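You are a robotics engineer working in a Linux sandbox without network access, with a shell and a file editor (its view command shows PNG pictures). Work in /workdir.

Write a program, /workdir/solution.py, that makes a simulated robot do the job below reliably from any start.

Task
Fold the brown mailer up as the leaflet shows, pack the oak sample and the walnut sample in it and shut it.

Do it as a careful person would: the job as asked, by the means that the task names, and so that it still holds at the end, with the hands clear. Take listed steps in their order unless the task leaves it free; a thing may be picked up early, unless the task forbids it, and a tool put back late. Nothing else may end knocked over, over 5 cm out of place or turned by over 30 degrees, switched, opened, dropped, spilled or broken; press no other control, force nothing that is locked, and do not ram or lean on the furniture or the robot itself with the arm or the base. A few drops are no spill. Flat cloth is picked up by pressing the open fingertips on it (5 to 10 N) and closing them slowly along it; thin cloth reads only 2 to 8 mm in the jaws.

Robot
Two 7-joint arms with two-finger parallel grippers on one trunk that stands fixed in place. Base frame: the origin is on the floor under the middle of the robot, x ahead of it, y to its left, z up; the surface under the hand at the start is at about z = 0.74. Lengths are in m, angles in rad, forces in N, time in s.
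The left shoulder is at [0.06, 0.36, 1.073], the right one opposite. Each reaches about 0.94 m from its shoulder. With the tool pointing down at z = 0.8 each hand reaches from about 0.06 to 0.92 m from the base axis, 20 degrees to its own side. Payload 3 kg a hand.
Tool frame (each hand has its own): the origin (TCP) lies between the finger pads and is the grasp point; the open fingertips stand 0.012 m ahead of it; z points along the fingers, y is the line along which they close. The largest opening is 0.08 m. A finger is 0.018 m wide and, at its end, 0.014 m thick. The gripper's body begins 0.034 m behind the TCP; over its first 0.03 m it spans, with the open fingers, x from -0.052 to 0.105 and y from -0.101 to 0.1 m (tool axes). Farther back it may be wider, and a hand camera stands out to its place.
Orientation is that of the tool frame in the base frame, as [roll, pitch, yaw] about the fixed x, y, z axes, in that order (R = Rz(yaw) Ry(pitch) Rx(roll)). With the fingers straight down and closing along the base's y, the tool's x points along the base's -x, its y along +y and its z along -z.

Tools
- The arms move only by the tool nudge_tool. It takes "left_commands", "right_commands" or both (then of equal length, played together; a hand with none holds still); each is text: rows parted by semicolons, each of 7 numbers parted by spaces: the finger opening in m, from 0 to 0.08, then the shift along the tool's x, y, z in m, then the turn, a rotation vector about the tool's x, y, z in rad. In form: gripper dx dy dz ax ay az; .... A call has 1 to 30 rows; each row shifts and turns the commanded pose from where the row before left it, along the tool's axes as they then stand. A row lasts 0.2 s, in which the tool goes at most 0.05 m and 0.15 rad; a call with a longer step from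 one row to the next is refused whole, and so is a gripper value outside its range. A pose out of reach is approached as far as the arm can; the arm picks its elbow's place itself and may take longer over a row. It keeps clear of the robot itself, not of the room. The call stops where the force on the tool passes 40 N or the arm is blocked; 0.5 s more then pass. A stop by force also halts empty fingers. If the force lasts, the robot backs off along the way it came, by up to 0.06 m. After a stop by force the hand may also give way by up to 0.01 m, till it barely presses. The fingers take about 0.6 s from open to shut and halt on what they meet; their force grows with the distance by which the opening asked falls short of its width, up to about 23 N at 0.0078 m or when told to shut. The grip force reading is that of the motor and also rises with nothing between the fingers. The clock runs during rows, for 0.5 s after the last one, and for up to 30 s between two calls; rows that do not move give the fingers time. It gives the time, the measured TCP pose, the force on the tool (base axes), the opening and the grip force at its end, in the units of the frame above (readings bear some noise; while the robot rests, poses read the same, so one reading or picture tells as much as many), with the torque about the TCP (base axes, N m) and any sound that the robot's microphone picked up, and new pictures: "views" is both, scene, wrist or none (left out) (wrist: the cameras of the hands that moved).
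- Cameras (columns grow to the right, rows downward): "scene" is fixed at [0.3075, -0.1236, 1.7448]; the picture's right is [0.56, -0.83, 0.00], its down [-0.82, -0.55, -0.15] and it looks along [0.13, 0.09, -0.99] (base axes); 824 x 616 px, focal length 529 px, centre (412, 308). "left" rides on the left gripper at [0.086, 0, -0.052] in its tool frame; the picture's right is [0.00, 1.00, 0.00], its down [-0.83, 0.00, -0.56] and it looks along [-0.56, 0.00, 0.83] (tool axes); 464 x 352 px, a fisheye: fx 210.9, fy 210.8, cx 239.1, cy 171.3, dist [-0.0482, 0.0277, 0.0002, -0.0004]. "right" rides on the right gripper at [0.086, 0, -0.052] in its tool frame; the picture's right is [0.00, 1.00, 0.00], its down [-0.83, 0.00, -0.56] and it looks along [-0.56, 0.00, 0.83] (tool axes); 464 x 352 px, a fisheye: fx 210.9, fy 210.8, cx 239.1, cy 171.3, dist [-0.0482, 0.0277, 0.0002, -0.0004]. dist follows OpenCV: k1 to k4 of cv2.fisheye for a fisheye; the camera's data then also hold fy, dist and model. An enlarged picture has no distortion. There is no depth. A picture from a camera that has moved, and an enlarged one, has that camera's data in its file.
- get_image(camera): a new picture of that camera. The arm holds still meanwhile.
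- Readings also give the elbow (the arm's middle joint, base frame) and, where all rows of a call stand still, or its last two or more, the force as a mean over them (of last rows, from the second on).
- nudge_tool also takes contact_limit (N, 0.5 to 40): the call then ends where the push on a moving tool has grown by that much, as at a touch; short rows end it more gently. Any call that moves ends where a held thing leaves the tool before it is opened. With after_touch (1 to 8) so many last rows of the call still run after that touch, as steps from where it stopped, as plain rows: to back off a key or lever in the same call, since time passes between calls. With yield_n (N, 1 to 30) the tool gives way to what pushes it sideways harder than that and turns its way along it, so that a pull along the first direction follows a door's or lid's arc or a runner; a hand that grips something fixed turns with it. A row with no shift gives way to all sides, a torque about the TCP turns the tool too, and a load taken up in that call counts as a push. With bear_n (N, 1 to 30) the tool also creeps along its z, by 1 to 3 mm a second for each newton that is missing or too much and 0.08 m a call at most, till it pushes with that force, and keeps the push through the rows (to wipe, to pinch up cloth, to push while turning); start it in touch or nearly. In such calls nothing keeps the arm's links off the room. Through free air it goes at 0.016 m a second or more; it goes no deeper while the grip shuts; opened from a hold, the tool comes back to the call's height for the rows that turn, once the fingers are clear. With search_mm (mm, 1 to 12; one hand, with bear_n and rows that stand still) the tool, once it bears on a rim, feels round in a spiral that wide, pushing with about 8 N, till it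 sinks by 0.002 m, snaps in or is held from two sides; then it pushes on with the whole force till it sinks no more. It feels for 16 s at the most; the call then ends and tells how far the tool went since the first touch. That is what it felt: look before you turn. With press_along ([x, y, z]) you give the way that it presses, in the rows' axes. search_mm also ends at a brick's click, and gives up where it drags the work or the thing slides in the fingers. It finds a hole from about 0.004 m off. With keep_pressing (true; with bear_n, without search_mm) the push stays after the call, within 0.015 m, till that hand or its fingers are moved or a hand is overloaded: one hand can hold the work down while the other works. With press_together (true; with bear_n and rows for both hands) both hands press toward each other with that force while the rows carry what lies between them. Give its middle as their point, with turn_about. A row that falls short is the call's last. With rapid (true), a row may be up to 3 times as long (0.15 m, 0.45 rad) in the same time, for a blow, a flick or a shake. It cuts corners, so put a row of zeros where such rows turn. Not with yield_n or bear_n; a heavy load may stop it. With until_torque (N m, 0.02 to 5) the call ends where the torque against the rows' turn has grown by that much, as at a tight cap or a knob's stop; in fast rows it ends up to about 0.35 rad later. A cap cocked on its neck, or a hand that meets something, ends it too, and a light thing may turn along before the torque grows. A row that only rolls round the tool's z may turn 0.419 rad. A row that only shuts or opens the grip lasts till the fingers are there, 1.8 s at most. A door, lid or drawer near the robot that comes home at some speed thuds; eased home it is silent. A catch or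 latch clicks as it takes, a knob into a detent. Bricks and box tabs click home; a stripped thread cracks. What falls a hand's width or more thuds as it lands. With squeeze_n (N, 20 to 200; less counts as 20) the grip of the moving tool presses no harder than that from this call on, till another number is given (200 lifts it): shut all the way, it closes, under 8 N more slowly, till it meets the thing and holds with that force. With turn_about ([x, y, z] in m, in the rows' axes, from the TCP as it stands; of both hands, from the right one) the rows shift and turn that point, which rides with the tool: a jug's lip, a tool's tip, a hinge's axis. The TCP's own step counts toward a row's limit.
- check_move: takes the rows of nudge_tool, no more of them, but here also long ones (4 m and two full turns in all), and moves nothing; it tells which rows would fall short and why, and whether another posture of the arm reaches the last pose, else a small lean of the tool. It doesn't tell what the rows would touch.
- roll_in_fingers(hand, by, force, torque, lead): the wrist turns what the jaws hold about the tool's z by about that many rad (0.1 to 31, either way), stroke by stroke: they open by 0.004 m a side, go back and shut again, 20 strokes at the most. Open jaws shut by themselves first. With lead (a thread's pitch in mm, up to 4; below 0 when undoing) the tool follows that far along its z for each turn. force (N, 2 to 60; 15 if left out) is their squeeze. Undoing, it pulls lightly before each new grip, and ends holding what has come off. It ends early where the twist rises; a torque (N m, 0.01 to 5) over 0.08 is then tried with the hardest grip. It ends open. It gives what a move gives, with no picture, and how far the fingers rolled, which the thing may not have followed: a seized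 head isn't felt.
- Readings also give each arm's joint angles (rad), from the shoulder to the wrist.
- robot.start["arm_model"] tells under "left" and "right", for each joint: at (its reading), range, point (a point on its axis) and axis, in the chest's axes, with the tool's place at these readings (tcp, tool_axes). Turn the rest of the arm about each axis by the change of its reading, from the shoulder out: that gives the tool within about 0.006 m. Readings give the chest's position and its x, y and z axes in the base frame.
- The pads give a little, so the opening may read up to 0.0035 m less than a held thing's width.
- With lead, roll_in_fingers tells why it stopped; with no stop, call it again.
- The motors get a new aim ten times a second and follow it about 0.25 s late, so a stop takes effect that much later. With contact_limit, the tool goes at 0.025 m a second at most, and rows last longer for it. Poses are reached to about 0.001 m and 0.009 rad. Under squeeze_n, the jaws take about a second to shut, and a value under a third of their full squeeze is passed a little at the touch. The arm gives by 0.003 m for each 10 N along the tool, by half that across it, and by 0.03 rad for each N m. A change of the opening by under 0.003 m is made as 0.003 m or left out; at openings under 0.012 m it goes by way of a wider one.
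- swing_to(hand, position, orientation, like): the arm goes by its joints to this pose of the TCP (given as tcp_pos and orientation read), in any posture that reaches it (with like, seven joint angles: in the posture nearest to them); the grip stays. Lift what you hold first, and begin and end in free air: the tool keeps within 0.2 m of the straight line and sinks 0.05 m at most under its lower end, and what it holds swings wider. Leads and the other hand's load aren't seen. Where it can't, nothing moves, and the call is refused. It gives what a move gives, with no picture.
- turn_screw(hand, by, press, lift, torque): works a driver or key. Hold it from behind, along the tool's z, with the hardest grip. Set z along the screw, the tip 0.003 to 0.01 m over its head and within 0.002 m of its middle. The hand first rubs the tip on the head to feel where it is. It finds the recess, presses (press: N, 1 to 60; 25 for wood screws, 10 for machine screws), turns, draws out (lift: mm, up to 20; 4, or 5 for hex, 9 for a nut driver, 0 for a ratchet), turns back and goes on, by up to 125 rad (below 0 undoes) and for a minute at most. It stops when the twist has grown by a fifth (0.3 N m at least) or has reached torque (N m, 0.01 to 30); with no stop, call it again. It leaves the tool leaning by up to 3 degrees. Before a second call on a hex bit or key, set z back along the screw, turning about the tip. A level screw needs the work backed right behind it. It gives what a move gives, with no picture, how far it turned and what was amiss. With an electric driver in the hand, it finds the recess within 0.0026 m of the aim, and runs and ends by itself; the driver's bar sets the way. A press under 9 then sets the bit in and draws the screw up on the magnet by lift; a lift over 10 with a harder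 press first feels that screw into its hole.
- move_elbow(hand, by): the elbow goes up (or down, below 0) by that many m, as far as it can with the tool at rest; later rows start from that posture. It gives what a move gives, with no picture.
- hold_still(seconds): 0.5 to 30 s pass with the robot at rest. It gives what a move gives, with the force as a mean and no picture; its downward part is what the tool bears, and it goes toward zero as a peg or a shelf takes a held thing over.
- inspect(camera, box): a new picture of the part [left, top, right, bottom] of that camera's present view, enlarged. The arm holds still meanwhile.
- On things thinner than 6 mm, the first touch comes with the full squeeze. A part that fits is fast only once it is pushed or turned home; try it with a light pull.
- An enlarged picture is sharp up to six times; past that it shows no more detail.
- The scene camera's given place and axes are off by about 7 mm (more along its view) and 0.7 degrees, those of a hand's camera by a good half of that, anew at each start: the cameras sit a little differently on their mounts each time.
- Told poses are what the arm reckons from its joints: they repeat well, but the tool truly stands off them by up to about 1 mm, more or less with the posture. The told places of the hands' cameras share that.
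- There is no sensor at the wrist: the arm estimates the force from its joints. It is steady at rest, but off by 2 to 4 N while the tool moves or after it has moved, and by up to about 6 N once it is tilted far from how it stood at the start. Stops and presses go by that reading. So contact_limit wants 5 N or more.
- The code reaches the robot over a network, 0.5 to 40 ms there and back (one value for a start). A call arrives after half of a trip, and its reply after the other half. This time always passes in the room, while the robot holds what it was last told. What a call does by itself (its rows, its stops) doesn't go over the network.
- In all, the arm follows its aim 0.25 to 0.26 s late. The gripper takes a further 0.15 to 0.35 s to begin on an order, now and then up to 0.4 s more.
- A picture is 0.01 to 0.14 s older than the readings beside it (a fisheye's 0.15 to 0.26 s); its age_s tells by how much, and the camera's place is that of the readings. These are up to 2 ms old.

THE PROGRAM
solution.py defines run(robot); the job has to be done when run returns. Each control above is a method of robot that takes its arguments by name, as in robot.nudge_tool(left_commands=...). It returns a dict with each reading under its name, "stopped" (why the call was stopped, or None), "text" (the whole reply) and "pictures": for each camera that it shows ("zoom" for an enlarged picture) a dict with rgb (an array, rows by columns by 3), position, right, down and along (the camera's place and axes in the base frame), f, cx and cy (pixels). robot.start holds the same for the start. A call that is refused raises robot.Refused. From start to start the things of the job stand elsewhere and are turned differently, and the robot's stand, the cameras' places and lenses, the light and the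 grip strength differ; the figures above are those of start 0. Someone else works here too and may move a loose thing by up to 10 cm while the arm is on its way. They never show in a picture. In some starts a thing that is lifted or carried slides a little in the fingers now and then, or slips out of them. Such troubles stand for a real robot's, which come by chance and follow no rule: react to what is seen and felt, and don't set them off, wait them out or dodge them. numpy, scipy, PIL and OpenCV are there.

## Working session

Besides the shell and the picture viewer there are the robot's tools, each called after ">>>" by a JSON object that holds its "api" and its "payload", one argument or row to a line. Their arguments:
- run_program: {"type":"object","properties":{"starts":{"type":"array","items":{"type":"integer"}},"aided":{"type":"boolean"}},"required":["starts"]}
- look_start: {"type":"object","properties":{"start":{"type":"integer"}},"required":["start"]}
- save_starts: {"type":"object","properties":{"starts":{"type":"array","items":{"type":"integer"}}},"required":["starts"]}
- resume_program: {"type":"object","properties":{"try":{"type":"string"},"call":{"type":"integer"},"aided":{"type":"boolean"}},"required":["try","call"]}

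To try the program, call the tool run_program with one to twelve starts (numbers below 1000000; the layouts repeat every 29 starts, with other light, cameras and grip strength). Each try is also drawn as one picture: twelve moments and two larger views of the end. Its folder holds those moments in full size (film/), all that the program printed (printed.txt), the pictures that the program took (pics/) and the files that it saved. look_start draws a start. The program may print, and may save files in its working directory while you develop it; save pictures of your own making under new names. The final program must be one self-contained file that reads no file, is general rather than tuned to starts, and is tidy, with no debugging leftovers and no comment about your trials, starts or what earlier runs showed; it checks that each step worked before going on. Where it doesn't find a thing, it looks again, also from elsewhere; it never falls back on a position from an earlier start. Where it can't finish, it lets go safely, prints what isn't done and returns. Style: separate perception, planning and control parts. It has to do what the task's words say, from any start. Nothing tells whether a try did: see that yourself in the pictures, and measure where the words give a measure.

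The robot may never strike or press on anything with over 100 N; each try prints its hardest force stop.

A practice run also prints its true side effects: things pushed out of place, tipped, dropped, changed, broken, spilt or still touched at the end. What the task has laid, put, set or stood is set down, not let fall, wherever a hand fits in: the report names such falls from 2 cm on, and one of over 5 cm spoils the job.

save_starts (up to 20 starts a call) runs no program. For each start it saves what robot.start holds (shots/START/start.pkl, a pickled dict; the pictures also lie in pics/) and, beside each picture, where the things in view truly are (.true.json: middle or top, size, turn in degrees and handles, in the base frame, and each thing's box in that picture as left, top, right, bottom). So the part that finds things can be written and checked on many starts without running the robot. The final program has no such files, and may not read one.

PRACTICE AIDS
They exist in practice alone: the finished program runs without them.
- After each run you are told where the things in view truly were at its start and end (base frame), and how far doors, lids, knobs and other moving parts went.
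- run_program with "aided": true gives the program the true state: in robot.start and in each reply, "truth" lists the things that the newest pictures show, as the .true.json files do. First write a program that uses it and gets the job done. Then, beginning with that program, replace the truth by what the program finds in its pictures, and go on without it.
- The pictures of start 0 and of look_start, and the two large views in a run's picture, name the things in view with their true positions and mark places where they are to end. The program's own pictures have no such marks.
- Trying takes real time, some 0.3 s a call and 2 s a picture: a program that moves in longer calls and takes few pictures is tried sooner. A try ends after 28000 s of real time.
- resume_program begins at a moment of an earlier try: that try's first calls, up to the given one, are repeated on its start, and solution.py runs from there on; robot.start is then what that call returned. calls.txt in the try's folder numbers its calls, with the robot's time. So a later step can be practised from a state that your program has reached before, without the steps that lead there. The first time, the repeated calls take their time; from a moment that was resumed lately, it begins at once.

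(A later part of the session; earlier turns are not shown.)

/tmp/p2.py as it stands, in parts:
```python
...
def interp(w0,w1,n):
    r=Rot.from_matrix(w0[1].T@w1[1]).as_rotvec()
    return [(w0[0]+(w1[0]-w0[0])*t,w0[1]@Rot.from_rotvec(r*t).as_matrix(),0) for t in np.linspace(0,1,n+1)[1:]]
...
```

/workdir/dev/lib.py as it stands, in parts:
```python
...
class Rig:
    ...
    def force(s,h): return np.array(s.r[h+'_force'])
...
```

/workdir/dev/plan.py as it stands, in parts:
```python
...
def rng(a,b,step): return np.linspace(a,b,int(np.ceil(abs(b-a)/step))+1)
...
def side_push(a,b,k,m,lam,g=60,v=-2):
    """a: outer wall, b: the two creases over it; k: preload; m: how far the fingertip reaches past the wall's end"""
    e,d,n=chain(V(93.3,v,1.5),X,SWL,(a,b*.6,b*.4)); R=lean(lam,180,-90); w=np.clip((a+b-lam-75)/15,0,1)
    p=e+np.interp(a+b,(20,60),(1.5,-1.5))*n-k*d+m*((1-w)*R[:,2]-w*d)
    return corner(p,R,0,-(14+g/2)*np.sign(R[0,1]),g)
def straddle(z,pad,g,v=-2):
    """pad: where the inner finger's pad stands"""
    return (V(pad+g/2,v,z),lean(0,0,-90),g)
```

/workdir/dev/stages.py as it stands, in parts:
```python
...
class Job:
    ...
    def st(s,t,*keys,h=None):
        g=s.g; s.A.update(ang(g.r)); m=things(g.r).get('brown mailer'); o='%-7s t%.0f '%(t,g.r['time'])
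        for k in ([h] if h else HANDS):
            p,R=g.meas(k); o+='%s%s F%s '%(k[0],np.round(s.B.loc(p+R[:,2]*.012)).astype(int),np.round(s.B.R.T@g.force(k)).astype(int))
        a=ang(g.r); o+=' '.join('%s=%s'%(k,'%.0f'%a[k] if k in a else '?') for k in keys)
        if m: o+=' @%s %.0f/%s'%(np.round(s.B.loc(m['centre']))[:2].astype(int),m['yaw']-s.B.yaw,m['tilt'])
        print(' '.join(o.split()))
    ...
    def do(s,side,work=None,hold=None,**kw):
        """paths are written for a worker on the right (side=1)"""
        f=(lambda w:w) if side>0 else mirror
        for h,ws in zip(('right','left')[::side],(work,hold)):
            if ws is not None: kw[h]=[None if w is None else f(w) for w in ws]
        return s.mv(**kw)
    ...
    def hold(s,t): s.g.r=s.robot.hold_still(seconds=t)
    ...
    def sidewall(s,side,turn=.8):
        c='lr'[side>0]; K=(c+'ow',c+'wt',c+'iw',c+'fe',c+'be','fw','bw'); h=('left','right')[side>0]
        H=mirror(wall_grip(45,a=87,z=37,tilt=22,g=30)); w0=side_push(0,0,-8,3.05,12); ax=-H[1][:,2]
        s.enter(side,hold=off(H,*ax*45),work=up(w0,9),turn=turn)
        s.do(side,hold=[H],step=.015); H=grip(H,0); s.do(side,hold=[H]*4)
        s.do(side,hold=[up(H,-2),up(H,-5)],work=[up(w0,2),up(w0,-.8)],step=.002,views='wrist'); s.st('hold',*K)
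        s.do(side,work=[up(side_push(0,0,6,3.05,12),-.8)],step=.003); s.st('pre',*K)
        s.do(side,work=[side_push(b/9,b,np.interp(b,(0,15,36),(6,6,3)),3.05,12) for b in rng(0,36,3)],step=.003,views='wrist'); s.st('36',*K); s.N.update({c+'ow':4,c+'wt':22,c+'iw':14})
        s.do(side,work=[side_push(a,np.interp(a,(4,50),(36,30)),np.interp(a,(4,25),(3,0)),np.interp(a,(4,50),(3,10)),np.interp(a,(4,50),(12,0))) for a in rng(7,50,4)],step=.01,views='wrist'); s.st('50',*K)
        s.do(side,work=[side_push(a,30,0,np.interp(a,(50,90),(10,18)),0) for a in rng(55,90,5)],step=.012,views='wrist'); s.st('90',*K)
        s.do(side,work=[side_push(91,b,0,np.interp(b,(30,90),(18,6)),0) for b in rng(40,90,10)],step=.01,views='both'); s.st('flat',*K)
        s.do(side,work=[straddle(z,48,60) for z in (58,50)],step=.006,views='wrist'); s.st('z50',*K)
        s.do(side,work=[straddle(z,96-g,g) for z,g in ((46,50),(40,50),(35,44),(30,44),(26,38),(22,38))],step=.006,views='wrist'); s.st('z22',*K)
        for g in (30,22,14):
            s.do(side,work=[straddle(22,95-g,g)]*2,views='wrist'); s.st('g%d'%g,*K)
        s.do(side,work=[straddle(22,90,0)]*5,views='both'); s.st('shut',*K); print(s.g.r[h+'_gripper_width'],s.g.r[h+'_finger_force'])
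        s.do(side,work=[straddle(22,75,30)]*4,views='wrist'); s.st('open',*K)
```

```bash
cd /workdir; head -24 runs/052_start0/printed.txt | cut -c1-150; grep -n "" runs/052_start0/calls.txt | sed -n '64,76p'; python3 - <<'E'
s=open('/workdir/dev/stages.py').read()
a=s.index("        s.do(side,work=[side_push(b/9"); b=s.index("        s.do(side,work=[straddle(z,48,60)")
s=s[:a]+'''        s.do(side,work=[side_push(b/10,b,np.interp(b,(0,15,50),(6,6,2)),np.interp(b,(30,50),(3.05,6)),12) for b in rng(0,52,3)],step=.004,views='wrist'); s.st('52',*K); s.N.update({c+'ow':4,c+'wt':22,c+'iw':14})
        s.do(side,work=[side_push(a,52,2,np.interp(a,(5,40),(6,12)),np.interp(a,(5,40),(12,0))) for a in rng(8,40,4)],step=.01,views='wrist'); s.st('40',*K)
        s.do(side,work=[side_push(a,np.interp(a,(40,70),(52,40)),np.interp(a,(40,60),(2,0)),np.interp(a,(40,80),(12,18)),0) for a in rng(45,90,5)],step=.012,views='wrist'); s.st('90',*K)
        s.do(side,work=[side_push(91,b,0,np.interp(b,(40,90),(18,6)),0) for b in rng(50,90,10)],step=.01,views='both'); s.st('flat',*K)
'''+s[b:]
open('/workdir/dev/stages.py','w').write(s)
E
cat > solution.py <<'E'
import sys; sys.path.insert(0,'/workdir/dev')
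from stages import *
def run(robot):
    s=Job(robot); s.sidewall(1)
E
```

```text
grip t115 r[ 46 -59 33] F[ 0 -2 1] fw=85 @[0 0] -0/0
carry t120 l[-158 -37 230] F[2 4 1] r[ 46 -64 103] F[ 2 -3 -1] fw=85 bw=76 @[0 1] 0/0
press 22 27
b90 t138 l[-56 17 31] F[-3 0 1] r[173 0 6] F[ 3 -7 28] lfe=-6 lbe=89 fw=85 bw=87 lid=0 @[-1 0] 0/0
b160 t139 l[-20 30 31] F[-3 -1 0] r[173 0 6] F[ 4 -7 28] lfe=-6 lbe=147 fw=85 bw=78 lid=0 @[-1 0] 0/0
held t148 l[-20 30 31] F[-3 -1 0] r[173 0 6] F[ 4 -7 28] lfe=-6 lbe=146 fw=85 bw=77 lid=0 @[-1 0] 0/0
rel t150 l[-74 1 81] F[-2 1 0] r[173 0 6] F[ 5 -6 28] lfe=-6 lbe=87 fw=85 bw=77 lid=0 @[-1 0] 0/0
f90 t154 l[-105 -22 27] F[-3 -1 1] r[173 2 6] F[ 3 -3 28] lfe=88 lbe=87 fw=92 bw=77 lid=? @[0 6] -2/0
f160 t156 l[-71 -31 27] F[-4 2 -1] r[174 2 6] F[ 3 -1 28] lfe=160 lbe=87 fw=79 bw=77 lid=? @[0 7] -2/0
held t165 l[-71 -31 27] F[-3 2 -1] r[174 2 6] F[ 4 -1 28] lfe=159 lbe=87 fw=79 bw=77 lid=? @[0 7] -2/0
rel t167 l[-140 -30 77] F[ 0 1 -2] r[174 2 6] F[ 4 -1 27] lfe=94 lbe=87 fw=? bw=? lid=? @[0 7] -2/0
end t168 l[-219 -29 127] F[-1 3 1] r[173 0 115] F[ 2 -3 0] lfe=94 lbe=87 fw=? bw=? lid=? @[0 5] -2/0
press 24 24
b90 t185 l[-173 2 6] F[-1 -3 25] r[54 17 32] F[ 1 -1 1] rfe=-6 rbe=91 fw=78 bw=86 lid=0 @[0 0] -0/0
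b160 t187 l[-173 2 6] F[-1 -3 26] r[20 30 32] F[ 3 -1 1] rfe=-6 rbe=146 fw=78 bw=78 lid=0 @[0 0] -0/0
held t196 l[-173 2 6] F[-1 -3 25] r[20 30 32] F[ 3 -1 1] rfe=-6 rbe=146 fw=78 bw=78 lid=0 @[0 0] -0/0
rel t198 l[-173 2 6] F[-1 -2 24] r[73 2 81] F[ 1 -2 0] rfe=-6 rbe=86 fw=78 bw=78 lid=0 @[0 0] -0/0
f90 t202 l[-173 2 6] F[-1 -1 25] r[105 -22 27] F[ 4 -3 0] rfe=89 rbe=86 fw=92 bw=? lid=? @[0 3] 1/0
f160 t204 l[-173 2 6] F[-1 0 25] r[ 69 -31 27] F[ 3 -2 0] rfe=154 rbe=86 fw=82 bw=78 lid=? @[0 3] 1/0
held t213 l[-173 2 6] F[-1 0 24] r[ 70 -31 27] F[ 4 -2 0] rfe=153 rbe=86 fw=80 bw=78 lid=? @[0 3] 1/0
rel t214 l[-173 2 6] F[-2 -1 24] r[139 -30 77] F[ 2 -1 -1] rfe=91 rbe=86 fw=? bw=? lid=? @[0 3] 1/0
end t216 l[-171 1 115] F[1 3 0] r[218 -30 127] F[ 2 -1 2] rfe=91 rbe=86 fw=? bw=? lid=? @[0 2] 1/0
hold t230 l[-44 -60 36] F[-1 -1 16] r[271 -2 9] F[ 1 -1 4] row=0 rwt=-0 riw=0 rfe=90 rbe=? fw=88 bw=76 @[ 0 -1] 0/0
pre t231 l[-44 -59 36] F[-3 -1 17] r[261 -2 9] F[13 -3 2] row=0 rwt=-0 riw=0 rfe=90 rbe=? fw=87 bw=76 @[ 0 -1] 0/0
64:64 204.0 s nudge_tool
65:65 212.6 s hold_still
66:66 214.5 s nudge_tool
67:67 216.4 s nudge_tool
68:68 218.0 s nudge_tool
69:69 218.7 s nudge_tool
70:70 221.1 s swing_to
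71:71 222.4 s swing_to
72:72 224.9 s nudge_tool
73:73 226.0 s nudge_tool
74:74 227.8 s nudge_tool
75:75 229.5 s nudge_tool
76:76 231.1 s nudge_tool
```

>>> {"api": "resume_program", "payload": {
  "try": "052_start0",
  "call": 69,
  "aided": true
}}

```text
start 0: the program ran to its end; ended at 253 s after 18 calls; force stops 0; side effects: mailer front is still touched; mailer right inner is still touched; picture: runs/053_start0/film.png
truly, at the start (base frame, m): brown mailer middle [0.397, 0.05, 0.741], turned -93.0 degrees; oak sample middle [0.394, -0.258, 0.748], turned 83.0 degrees; brown mailer inside top [0.401, 0.05, 0.743], turned -93.0 degrees; walnut sample middle [0.621, -0.184, 0.748], turned -27.0 degrees; brown mailer left lid wing middle [0.576, 0.144, 0.741], turned to 0.0 degrees (shut 90.0, open 0.0); brown mailer left back ear middle [0.49, 0.159, 0.741], turned to 0.0 degrees (shut 90.0, open 0.0); brown mailer lid middle [0.569, 0.039, 0.741], turned to -0.0 degrees (shut 90.0, open 0.0); brown mailer back wall middle [0.484, 0.045, 0.741], turned to -0.0 degrees (shut 90.0, open 0.0); brown mailer tuck flap middle [0.651, 0.034, 0.741], turned to -0.0 degrees (shut 90.0, open 0.0); brown mailer left outer wall middle [0.405, 0.174, 0.741], turned to -0.0 degrees (shut 90.0, open 0.0); brown mailer left wall top middle [0.407, 0.207, 0.741], turned to 0.0 degrees (shut 90.0, open 0.0); brown mailer left inner wall middle [0.409, 0.241, 0.741], turned to 0.0 degrees (shut 90.0, open 0.0); end bracket middle [0.525, -0.438, 0.757], turned 5.0 degrees; brown mailer right lid wing middle [0.564, -0.065, 0.741], turned to 0.0 degrees (shut 90.0, open 0.0); brown mailer right back ear middle [0.476, -0.07, 0.741], turned to 0.0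 degrees (shut 90.0, open 0.0); brown mailer left front ear middle [0.319, 0.17, 0.741], turned to -0.0 degrees (shut 90.0, open 0.0)
truly, at the end (base frame, m): brown mailer middle [0.521, 0.088, 0.742], turned -91.0 degrees; oak sample middle [0.394, -0.258, 0.748], turned 83.0 degrees; walnut sample middle [0.621, -0.184, 0.748], turned -27.0 degrees; brown mailer right outer wall middle [0.519, -0.005, 0.772], turned to 89.9 degrees (shut 90.0, open 0.0); brown mailer right inner wall middle [0.519, 0.008, 0.778], turned to 117.6 degrees (shut 90.0, open 0.0); brown mailer right front ear middle [0.486, -0.001, 0.772], turned to 89.7 degrees (shut 90.0, open 0.0); brown mailer right wall top middle [0.519, -0.002, 0.805], turned to 46.6 degrees (shut 90.0, open 0.0); brown mailer right back ear middle [0.556, -0.003, 0.775], turned to 89.5 degrees (shut 90.0, open 0.0); brown mailer left front ear middle [0.49, 0.177, 0.772], turned to 94.3 degrees (shut 90.0, open 0.0); brown mailer front wall middle [0.463, 0.09, 0.772], turned to 86.5 degrees (shut 90.0, open 0.0); brown mailer left back ear middle [0.56, 0.179, 0.775], turned to 86.5 degrees (shut 90.0, open 0.0); brown mailer left outer wall middle [0.524, 0.212, 0.742], turned to 0.0 degrees (shut 90.0, open 0.0); brown mailer back wall middle [0.583, 0.087, 0.772], turned to 79.7 degrees (shut 90.0, open 0.0); brown mailer right lid wing middle [0.596, -0.018, 0.856], turned to 0.1 degrees (shut 90.0, open 0.0); brown mailer left wall top middle [0.525, 0.246, 0.742], turned to -0.3 degrees (shut 90.0, open 0.0); brown mailer lid middle [0.598, 0.086, 0.856], turned to -0.0 degrees (shut 90.0, open 0.0)
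truly, parts that move: brown mailer left lid wing turns from 90 (shut) to 0 (open) degrees: 0 at the start, 0 to 0 on the way, 0 at the end; brown mailer left back ear turns from 90 (shut) to 0 (open) degrees: 0 at the start, -0.7 to 146.8 on the way, 86.5 at the end; brown mailer lid turns from 90 (shut) to 0 (open) degrees: -0 at the start, -0 to 1.4 on the way, -0 at the end; brown mailer back wall turns from 90 (shut) to 0 (open) degrees: -0 at the start, -0 to 87.1 on the way, 79.7 at the end; brown mailer tuck flap turns from 90 (shut) to 0 (open) degrees: -0 at the start, -0 to 16 on the way, 16 at the end; brown mailer left outer wall turns from 90 (shut) to 0 (open) degrees: -0 at the start, -0.6 to 0.1 on the way, 0 at the end; brown mailer left wall top turns from 90 (shut) to 0 (open) degrees: 0 at the start, -0.3 to 1.2 on the way, -0.3 at the end; brown mailer left inner wall turns from 90 (shut) to 0 (open) degrees: 0 at the start, 0 to 0.7 on the way, 0.3 at the end
hold t230 l[-44 -57 38] F[ 0 -2 18] r[270 -1 9] F[ 2 -2 2] row=0 rwt=-0 riw=0 rfe=90 rbe=? fw=87 bw=76 @[0 1] 0/0
pre t232 l[-44 -57 38] F[-1 -1 17] r[261 -2 9] F[11 -1 2] row=0 rwt=-0 riw=0 rfe=90 rbe=? fw=87 bw=76 @[-1 2] 0/0
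52 t236 l[-45 -57 37] F[-3 0 15] r[235 -1 62] F[4 0 3] row=1 rwt=38 riw=15 rfe=90 rbe=86 fw=87 bw=76 @[-2 2] 0/0
40 t238 l[-45 -57 37] F[-3 0 16] r[186 -2 91] F[ 4 -2 1] row=24 rwt=59 riw=14 rfe=90 rbe=86 fw=87 bw=76 @[-2 2] 0/0
90 t241 l[-45 -57 37] F[-2 0 15] r[110 -2 101] F[ 2 -3 2] row=68 rwt=62 riw=12 rfe=90 rbe=86 fw=87 bw=76 @[-2 2] 0/0
flat t243 l[-45 -57 37] F[-2 0 15] r[79 -2 68] F[ 3 -1 4] row=83 rwt=72 riw=24 rfe=90 rbe=92 fw=87 bw=76 @[-2 2] 0/0
z50 t244 l[-45 -57 37] F[-2 0 15] r[77 -2 52] F[ 2 -3 6] row=88 rwt=48 riw=65 rfe=90 rbe=98 fw=87 bw=76 @[-2 2] 0/0
z22 t246 l[-45 -57 37] F[-2 0 15] r[76 -2 24] F[-1 -3 5] row=88 rwt=53 riw=94 rfe=90 rbe=89 fw=87 bw=77 @[-2 2] 0/0
g30 t247 l[-44 -57 37] F[-1 0 16] r[78 -2 23] F[-3 -2 2] row=89 rwt=50 riw=102 rfe=90 rbe=89 fw=87 bw=77 @[-1 2] 0/0
g22 t248 l[-44 -57 37] F[ 1 1 14] r[81 -2 23] F[-3 -4 4] row=89 rwt=48 riw=109 rfe=90 rbe=89 fw=87 bw=77 @[0 2] 0/0
g14 t249 l[-43 -57 37] F[ 2 1 13] r[85 -2 22] F[-7 -3 2] row=90 rwt=49 riw=114 rfe=90 rbe=89 fw=87 bw=78 @[1 2] 0/0
shut t251 l[-43 -57 37] F[ 3 2 13] r[90 -2 22] F[-3 -3 2] row=90 rwt=53 riw=123 rfe=90 rbe=90 fw=87 bw=79 @[1 2] 0/0
0.0105 18.4
open t253 l[-43 -57 37] F[ 3 2 12] r[90 -2 22] F[-2 -1 3] row=90 rwt=47 riw=118 rfe=90 rbe=90 fw=86 bw=80 @[1 2] 0/0
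```

```bash
cd /workdir; ls runs/053_start0/pics | grep png | tail -8; cat dev/mont.py; grep -c . runs/053_start0/printed.txt
```

```text
110_right.png
111_right.png
112_right.png
113_right.png
114_right.png
115_right.png
115_scene.png
116_right.png
import sys,glob
from PIL import Image, ImageDraw
# usage: mont.py run pattern [cols] [width] [first] [last]
run=sorted(glob.glob('/workdir/runs/%s*'%sys.argv[1]))[-1] if sys.argv[1]!='last' else sorted(glob.glob('/workdir/runs/*'),key=lambda s:int(s.split('/')[-1].split('_')[0]))[-1]
fs=sorted(f for p in sys.argv[2].split(',') for f in glob.glob(run+'/'+p))
cols=int(sys.argv[3]) if len(sys.argv)>3 else 3; w=int(sys.argv[4]) if len(sys.argv)>4 else 520
if len(sys.argv)>5: fs=fs[int(sys.argv[5]):int(sys.argv[6]) if len(sys.argv)>6 else None]
h=w*3//4; W=Image.new('RGB',(w*cols,h*((len(fs)+cols-1)//cols)))
for i,f in enumerate(fs):
    im=Image.open(f).convert('RGB').resize((w,h),Image.LANCZOS); ImageDraw.Draw(im).text((3,3),f.split('/')[-1],fill=(255,255,0)); W.paste(im,(w*(i%cols),h*(i//cols)))
W.save('/tmp/m.png'); print(run,len(fs))
14
```

View /workdir/runs/053_start0/film.png

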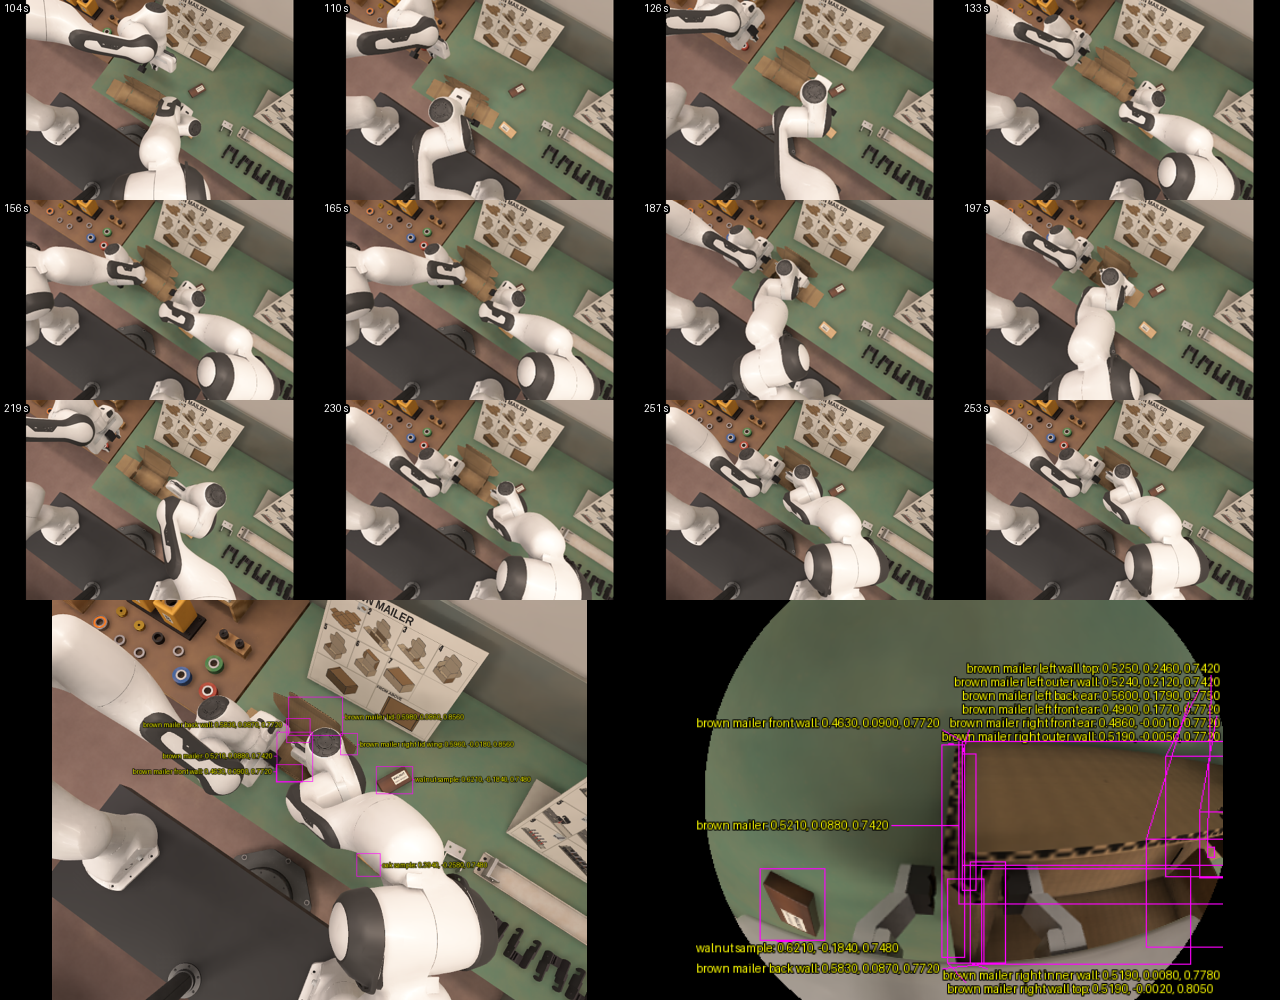

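```bash
cd /workdir; cat > solution.py <<'E'
import sys; sys.path.insert(0,'/workdir/dev')
from stages import *
def run(robot):
    s=Job(robot); side=1; c='r'; K=(c+'ow',c+'wt',c+'iw',c+'fe',c+'be','fw','bw'); h='right'
    s.g.g['left']=0.
    s.do(side,work=[straddle(23,95-20,20)]*4,views='wrist'); s.st('g20',*K)
    for z in (20,17,14,12):
        s.do(side,work=[straddle(z,75,20)],step=.002,views='wrist'); s.st('z%d'%z,*K)
    for g in (14,10,0):
        s.do(side,work=[straddle(13,90-g/2,g)]*3,views='wrist'); s.st('g%d'%g,*K); print(s.g.r[h+'_gripper_width'],s.g.r[h+'_finger_force'])
    s.do(side,work=[straddle(13,70,40)]*4+[straddle(30,70,40)],views='wrist'); s.st('open',*K)
E
```

```text
(no output)
```

>>> {"api": "resume_program", "payload": {
  "try": "053_start0",
  "call": 87,
  "aided": true
}}

```text
start 0: the program ran to its end; ended at 260 s after 6 calls; force stops 0; side effects: mailer front is still touched; mailer right inner is still touched; mailer right roll is still touched; picture: runs/054_start0/film.png
truly, at the start (base frame, m): brown mailer middle [0.397, 0.05, 0.741], turned -93.0 degrees; oak sample middle [0.394, -0.258, 0.748], turned 83.0 degrees; brown mailer inside top [0.401, 0.05, 0.743], turned -93.0 degrees; walnut sample middle [0.621, -0.184, 0.748], turned -27.0 degrees; brown mailer left lid wing middle [0.576, 0.144, 0.741], turned to 0.0 degrees (shut 90.0, open 0.0); brown mailer left back ear middle [0.49, 0.159, 0.741], turned to 0.0 degrees (shut 90.0, open 0.0); brown mailer lid middle [0.569, 0.039, 0.741], turned to -0.0 degrees (shut 90.0, open 0.0); brown mailer back wall middle [0.484, 0.045, 0.741], turned to -0.0 degrees (shut 90.0, open 0.0); brown mailer tuck flap middle [0.651, 0.034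, 0.741], turned to -0.0 degrees (shut 90.0, open 0.0); brown mailer left outer wall middle [0.405, 0.174, 0.741], turned to -0.0 degrees (shut 90.0, open 0.0); brown mailer left wall top middle [0.407, 0.207, 0.741], turned to 0.0 degrees (shut 90.0, open 0.0); brown mailer left inner wall middle [0.409, 0.241, 0.741], turned to 0.0 degrees (shut 90.0, open 0.0); end bracket middle [0.525, -0.438, 0.757], turned 5.0 degrees; brown mailer right lid wing middle [0.564, -0.065, 0.741], turned to 0.0 degrees (shut 90.0, open 0.0); brown mailer right back ear middle [0.476, -0.07, 0.741], turned to 0.0 degrees (shut 90.0, open 0.0); brown mailer left front ear middle [0.319, 0.17, 0.741], turned to -0.0 degrees (shut 90.0, open 0.0)
truly, at the end (base frame, m): brown mailer middle [0.521, 0.088, 0.742], turned -91.0 degrees; oak sample middle [0.394, -0.258, 0.748], turned 83.0 degrees; brown mailer inside top [0.525, 0.088, 0.743], turned -91.0 degrees; walnut sample middle [0.621, -0.184, 0.748], turned -27.0 degrees; brown mailer right inner wall middle [0.519, 0.004, 0.776], turned to 110.4 degrees (shut 90.0, open 0.0); brown mailer right outer wall middle [0.519, -0.005, 0.772], turned to 89.7 degrees (shut 90.0, open 0.0); brown mailer right wall top middle [0.519, -0.002, 0.804], turned to 63.5 degrees (shut 90.0, open 0.0); brown mailer right front ear middle [0.486, -0.001, 0.772], turned to 89.5 degrees (shut 90.0, open 0.0); brown mailer right back ear middle [0.555, -0.003, 0.774], turned to 89.6 degrees (shut 90.0, open 0.0); brown mailer left front ear middle [0.49, 0.177, 0.772], turned to 94.3 degrees (shut 90.0, open 0.0); brown mailer front wall middle [0.463, 0.089, 0.772], turned to 86.2 degrees (shut 90.0, open 0.0); brown mailer left back ear middle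 [0.56, 0.178, 0.774], turned to 86.5 degrees (shut 90.0, open 0.0); brown mailer left outer wall middle [0.524, 0.212, 0.742], turned to 0.1 degrees (shut 90.0, open 0.0); brown mailer back wall middle [0.582, 0.086, 0.772], turned to 81.3 degrees (shut 90.0, open 0.0); brown mailer right lid wing middle [0.593, -0.018, 0.857], turned to 0.1 degrees (shut 90.0, open 0.0); brown mailer left wall top middle [0.525, 0.246, 0.742], turned to -0.3 degrees (shut 90.0, open 0.0)
truly, parts that move: brown mailer left lid wing turns from 90 (shut) to 0 (open) degrees: 0 at the start, 0 to 0 on the way, 0 at the end; brown mailer left back ear turns from 90 (shut) to 0 (open) degrees: 0 at the start, 0 to 86.6 on the way, 86.5 at the end; brown mailer lid turns from 90 (shut) to 0 (open) degrees: -0 at the start, -0 to 0.1 on the way, 0 at the end; brown mailer back wall turns from 90 (shut) to 0 (open) degrees: -0 at the start, -0 to 81.3 on the way, 81.3 at the end; brown mailer tuck flap turns from 90 (shut) to 0 (open) degrees: -0 at the start, -0 to 16 on the way, 16 at the end; brown mailer left outer wall turns from 90 (shut) to 0 (open) degrees: -0 at the start, -0 to 0.1 on the way, 0.1 at the end; brown mailer left wall top turns from 90 (shut) to 0 (open) degrees: 0 at the start, -0.3 to 0 on the way, -0.3 at the end; brown mailer left inner wall turns from 90 (shut) to 0 (open) degrees: 0 at the start, 0 to 0.3 on the way, 0.3 at the end
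g20 t254 l[-43 -59 37] F[ 3 1 15] r[85 -2 23] F[-1 -3 1] row=90 rwt=48 riw=117 rfe=90 rbe=90 fw=86 bw=80 @[0 0] 0/0
z20 t255 l[-43 -59 37] F[ 2 1 14] r[85 -2 21] F[ 0 -3 5] row=90 rwt=49 riw=116 rfe=90 rbe=90 fw=86 bw=80 @[0 0] 0/0
z17 t256 l[-43 -59 37] F[ 3 1 14] r[84 -2 21] F[ 3 -6 13] row=90 rwt=51 riw=114 rfe=90 rbe=90 fw=86 bw=80 @[0 0] 0/0
z14 t257 l[-43 -59 37] F[ 2 1 14] r[84 -1 21] F[ 4 -7 17] row=90 rwt=55 riw=109 rfe=90 rbe=91 fw=86 bw=80 @[0 0] 0/0
z12 t258 l[-43 -59 37] F[ 2 1 13] r[84 -1 20] F[ 4 -9 21] row=90 rwt=61 riw=104 rfe=90 rbe=90 fw=86 bw=81 @[0 0] 0/0
STOP stopped in row 3 (right hand): the held thing left the tool; the commanded pose is now the measured one
at stop    t=259.6 | l z0.7881 err(mm)[0. 0. 0.] a0.000 F[ 2.  -2.1 -0.2] w0.0030 | r z0.7727 err(mm)[0. 0. 0.] a0.000 F[-1.1  1.5  1.4] w0.0145
bw=81 fw=86 lbe=86 lfe=94 low=0 lwt=-0 rbe=90 rfe=90 riw=110 rlw=0 row=90 rwt=64 @[0.521, 0.088, 0.742] -91.0 tilt 0
```

```bash
cd /workdir; cat > solution.py <<'E'
import sys; sys.path.insert(0,'/workdir/dev')
from stages import *
def run(robot):
    s=Job(robot); side=1; c='r'; K=(c+'ow',c+'wt',c+'iw',c+'fe',c+'be','fw','bw'); h='right'
    s.g.g['left']=0.; s.g.strict=False
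    s.do(side,work=[straddle(23,95-20,20)]*2,views='wrist'); s.st('g20',*K)
    for z in (12,9,7,5,3):
        s.do(side,work=[straddle(z,75,20)],step=.002,views='wrist'); s.st('z%d'%z,*K)
        if s.g.force(h)[2]>32: break
    s.hold(5); s.st('held',*K)
    for g in (14,0):
        s.do(side,work=[straddle(z,90-g/2,g)]*4,views='wrist'); s.st('g%d'%g,*K); print(s.g.r[h+'_gripper_width'],s.g.r[h+'_finger_force'])
    s.do(side,work=[straddle(z,70,40)]*4+[straddle(30,70,40)],views='wrist'); s.st('open',*K)
E
```

```text
(no output)
```

>>> {"api": "resume_program", "payload": {
  "try": "053_start0",
  "call": 87,
  "aided": true
}}

```text
start 0: the program ran to its end; ended at 269 s after 9 calls; force stops 0; side effects: mailer front is still touched; mailer right inner is still touched; picture: runs/055_start0/film.png
truly, at the start (base frame, m): brown mailer middle [0.397, 0.05, 0.741], turned -93.0 degrees; oak sample middle [0.394, -0.258, 0.748], turned 83.0 degrees; brown mailer inside top [0.401, 0.05, 0.743], turned -93.0 degrees; walnut sample middle [0.621, -0.184, 0.748], turned -27.0 degrees; brown mailer left lid wing middle [0.576, 0.144, 0.741], turned to 0.0 degrees (shut 90.0, open 0.0); brown mailer left back ear middle [0.49, 0.159, 0.741], turned to 0.0 degrees (shut 90.0, open 0.0); brown mailer lid middle [0.569, 0.039, 0.741], turned to -0.0 degrees (shut 90.0, open 0.0); brown mailer back wall middle [0.484, 0.045, 0.741], turned to -0.0 degrees (shut 90.0, open 0.0); brown mailer tuck flap middle [0.651, 0.034, 0.741], turned to -0.0 degrees (shut 90.0, open 0.0); brown mailer left outer wall middle [0.405, 0.174, 0.741], turned to -0.0 degrees (shut 90.0, open 0.0); brown mailer left wall top middle [0.407, 0.207, 0.741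], turned to 0.0 degrees (shut 90.0, open 0.0); brown mailer left inner wall middle [0.409, 0.241, 0.741], turned to 0.0 degrees (shut 90.0, open 0.0); end bracket middle [0.525, -0.438, 0.757], turned 5.0 degrees; brown mailer right lid wing middle [0.564, -0.065, 0.741], turned to 0.0 degrees (shut 90.0, open 0.0); brown mailer right back ear middle [0.476, -0.07, 0.741], turned to 0.0 degrees (shut 90.0, open 0.0); brown mailer left front ear middle [0.319, 0.17, 0.741], turned to -0.0 degrees (shut 90.0, open 0.0)
truly, at the end (base frame, m): brown mailer middle [0.522, 0.091, 0.742], turned -91.0 degrees; brown mailer inside top [0.526, 0.091, 0.743], turned -91.0 degrees; walnut sample middle [0.621, -0.184, 0.748], turned -27.0 degrees; brown mailer right outer wall middle [0.52, -0.004, 0.772], turned to 88.5 degrees (shut 90.0, open 0.0); brown mailer right inner wall middle [0.52, 0.014, 0.778], turned to 96.7 degrees (shut 90.0, open 0.0); brown mailer right wall top middle [0.52, -0.001, 0.804], turned to 60.8 degrees (shut 90.0, open 0.0); brown mailer right front ear middle [0.487, 0.001, 0.772], turned to 89.4 degrees (shut 90.0, open 0.0); brown mailer right back ear middle [0.556, 0.0, 0.774], turned to 89.2 degrees (shut 90.0, open 0.0); brown mailer left front ear middle [0.49, 0.179, 0.772], turned to 94.3 degrees (shut 90.0, open 0.0); brown mailer front wall middle [0.463, 0.092, 0.772], turned to 86.5 degrees (shut 90.0, open 0.0); brown mailer left back ear middle [0.559, 0.181, 0.774], turned to 86.5 degrees (shut 90.0, open 0.0); brown mailer right lid wing middle [0.592, -0.015, 0.857], turned to 0.1 degrees (shut 90.0, open 0.0); brown mailer left outer wall middle [0.524, 0.215, 0.742], turned to 0.1 degrees (shut 90.0, open 0.0); brown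 mailer back wall middle [0.582, 0.09, 0.772], turned to 82.5 degrees (shut 90.0, open 0.0); brown mailer left wall top middle [0.524, 0.248, 0.742], turned to -0.3 degrees (shut 90.0, open 0.0); brown mailer lid middle [0.593, 0.089, 0.856], turned to -0.0 degrees (shut 90.0, open 0.0)
truly, parts that move: brown mailer left lid wing turns from 90 (shut) to 0 (open) degrees: 0 at the start, 0 to 0 on the way, 0 at the end; brown mailer left back ear turns from 90 (shut) to 0 (open) degrees: 0 at the start, 0 to 86.5 on the way, 86.5 at the end; brown mailer lid turns from 90 (shut) to 0 (open) degrees: -0 at the start, -0 to -0 on the way, -0 at the end; brown mailer back wall turns from 90 (shut) to 0 (open) degrees: -0 at the start, -0 to 82.7 on the way, 82.5 at the end; brown mailer tuck flap turns from 90 (shut) to 0 (open) degrees: -0 at the start, -0 to -0 on the way, -0 at the end; brown mailer left outer wall turns from 90 (shut) to 0 (open) degrees: -0 at the start, -0 to 0.1 on the way, 0.1 at the end; brown mailer left wall top turns from 90 (shut) to 0 (open) degrees: 0 at the start, -0.3 to 0 on the way, -0.3 at the end; brown mailer left inner wall turns from 90 (shut) to 0 (open) degrees: 0 at the start, 0 to 0 on the way, 0 at the end
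g20 t254 l[-43 -59 37] F[ 2 0 16] r[85 -2 23] F[-1 -4 1] row=90 rwt=48 riw=117 rfe=90 rbe=90 fw=86 bw=80 @[0 0] 0/0
z12 t256 l[-43 -59 37] F[ 2 2 14] r[84 -1 21] F[ 4 -10 21] row=90 rwt=53 riw=111 rfe=90 rbe=91 fw=86 bw=80 @[0 0] 0/0
z9 t256 l[-43 -59 37] F[ 2 2 13] r[84 -1 20] F[ 5 -9 27] row=90 rwt=62 riw=102 rfe=90 rbe=91 fw=86 bw=81 @[0 0] 0/0
SHORT right [ 0.6777  1.172  12.8   ]
z7 t257 l[-43 -59 37] F[ 2 2 13] r[84 -1 20] F[ 5 -10 30] row=90 rwt=65 riw=99 rfe=90 rbe=90 fw=86 bw=81 @[0 0] 0/0
SHORT right [ 0.6777  1.272  14.6   ]
z5 t258 l[-43 -59 37] F[ 2 2 13] r[84 -1 20] F[ 6 -11 34] row=90 rwt=68 riw=96 rfe=90 rbe=90 fw=86 bw=81 @[0 0] 0/0
held t264 l[-43 -59 37] F[ 2 2 13] r[84 -1 19] F[ 6 -10 32] row=89 rwt=78 riw=87 rfe=90 rbe=89 fw=86 bw=82 @[0 0] 0/0
SHORT right [ 0.7956  4.2706 13.6   ]
g14 t265 l[-43 -59 37] F[ 2 2 13] r[86 -1 19] F[-2 -7 30] row=89 rwt=79 riw=90 rfe=89 rbe=89 fw=86 bw=82 @[0 0] 0/0
0.0185 13.6
SHORT right [ 0.7956  4.1706 13.6   ]
g0 t266 l[-43 -59 37] F[ 2 2 13] r[86 -1 19] F[-1 -7 31] row=89 rwt=79 riw=90 rfe=89 rbe=89 fw=86 bw=83 @[0 0] 0/0
0.018 23.0
open t269 l[-45 -59 37] F[-3 -1 16] r[89 -2 31] F[-1 -3 0] row=88 rwt=61 riw=97 rfe=89 rbe=89 fw=86 bw=82 @[-3 1] 0/0
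```

```bash
cd /workdir; cat runs/041_start0/printed.txt | cut -c1-170; cat runs/039_start0/printed.txt | cut -c1-170 | head -12; cat runs/039_start0/calls.txt | head -12
```

```text
hold t54 l[-24 302 3] F[-3 1 4] r[ 60 172 6] F[ 4 -6 11] @[-1 2] 0/0
45 t59 l[-28 277 37] F[-5 10 1] r[ 60 171 6] F[ 5 -8 12] tf=39 lid=0 @[ 6 -3] 2/0
rel t62 l[-24 300 17] F[-2 -1 0] r[ 60 172 6] F[ 4 -6 11] tf=15 lid=0 @[ 5 -2] 2/0
hold t69 l[ 40 296 0] F[-3 0 2] r[181 1 6] F[ 3 -4 11] bw=-0 lid=0 tf=15 row=-0 @[0 0] -1/0
5 t72 l[ 38 280 34] F[-2 6 -2] r[181 0 6] F[ 3 -3 11] bw=3 lid=5 tf=23 row=-0 @[ 0 -1] 0/0
30 t76 l[ 25 218 140] F[ 0 4 -1] r[180 0 6] F[ 1 -2 10] bw=26 lid=15 tf=26 row=-3 @[-1 -9] 2/1
60 t79 l[ -5 124 189] F[1 4 0] r[180 0 6] F[ 1 -2 10] bw=56 lid=12 tf=22 row=-2 @[ -2 -19] 5/1
100 t82 l[-15 5 167] F[1 5 3] r[180 0 6] F[ 1 -4 12] bw=98 lid=9 tf=17 row=-0 @[ -2 -19] 5/0
148 t85 l[-14 -16 49] F[0 4 8] r[180 0 6] F[ 1 -2 10] bw=139 lid=10 tf=? row=0 lbe=-3 @[ -2 -19] 5/0
held t101 l[-14 -17 48] F[1 3 6] r[180 0 6] F[ 0 -3 10] bw=141 lid=7 tf=? row=0 lbe=-10 @[ -2 -19] 5/0
rel t104 l[ -5 134 229] F[-1 1 -2] r[180 1 6] F[ 1 -3 11] bw=83 lid=1 tf=16 row=0 lbe=-1 @[ -2 -19] 5/0
end t107 l[-205 74 230] F[1 4 1] r[181 0 118] F[ 0 -2 0] bw=83 lid=1 tf=16 row=0 fw=85 @[ -2 -19] 5/0
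hold t7 l[-25 15 9] F[ 0 3 26] r[ 41 -139 2] F[ 2 -1 2] @[0 0] 1/0
33 t11 l[-25 17 8] F[ 1 6 22] r[ 43 -120 31] F[ 5 -12 0] fw=28 @[1 3] 1/0
rel t14 l[-25 17 8] F[ 1 5 23] r[ 42 -138 2] F[ 2 -2 0] fw=10 @[1 3] 1/0
55 t19 l[-25 17 8] F[ 2 6 22] r[ 42 -104 38] F[ 1 -5 1] fw=52 @[1 3] 2/0
150 t24 l[-25 17 8] F[ 1 6 22] r[ 41 -30 25] F[ 3 -7 10] fw=141 rfe=-11 @[1 3] 2/0
held t39 l[-25 17 8] F[ 1 6 22] r[ 41 -30 24] F[ 2 -5 9] fw=143 rfe=-17 @[1 3] 2/0
rel t42 l[-25 17 8] F[ 1 6 22] r[ 41 -100 74] F[ 2 -1 2] fw=85 rfe=-6 @[1 3] 2/0
hold t53 l[-180 -1 6] F[ 1 -1 28] r[-41 302 3] F[ 3 -1 4] @[0 0] 0/0
T55 t60 l[-180 -1 6] F[ 0 -2 29] r[-39 224 158] F[2 0 1] bw=-1 lid=7 tf=0 low=-1 @[ 0 -2] -1/0
rel t62 l[-181 -1 6] F[ 0 -2 29] r[-41 295 64] F[ 2 -3 -1] bw=-1 lid=7 tf=0 low=-1 @[ 0 -2] -1/0
seat t66 l[-181 -1 6] F[ 0 -2 28] r[-40 296 34] F[ 2 -1 0] bw=-1 lid=7 tf=0 low=-1 @[ 0 -2] -1/0
30 t69 l[-180 -1 6] F[-1 -2 29] r[-26 230 128] F[ 2 -1 0] bw=-1 lid=7 tf=0 low=-1 @[ 0 -2] -1/0
1 4.3 s nudge_tool
2 6.9 s nudge_tool
3 8.2 s nudge_tool
4 11.2 s nudge_tool
5 14.1 s nudge_tool
6 19.2 s nudge_tool
7 23.8 s nudge_tool
8 39.3 s hold_still
9 42.5 s nudge_tool
10 44.2 s nudge_tool
11 49.0 s nudge_tool
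12 50.2 s nudge_tool
```

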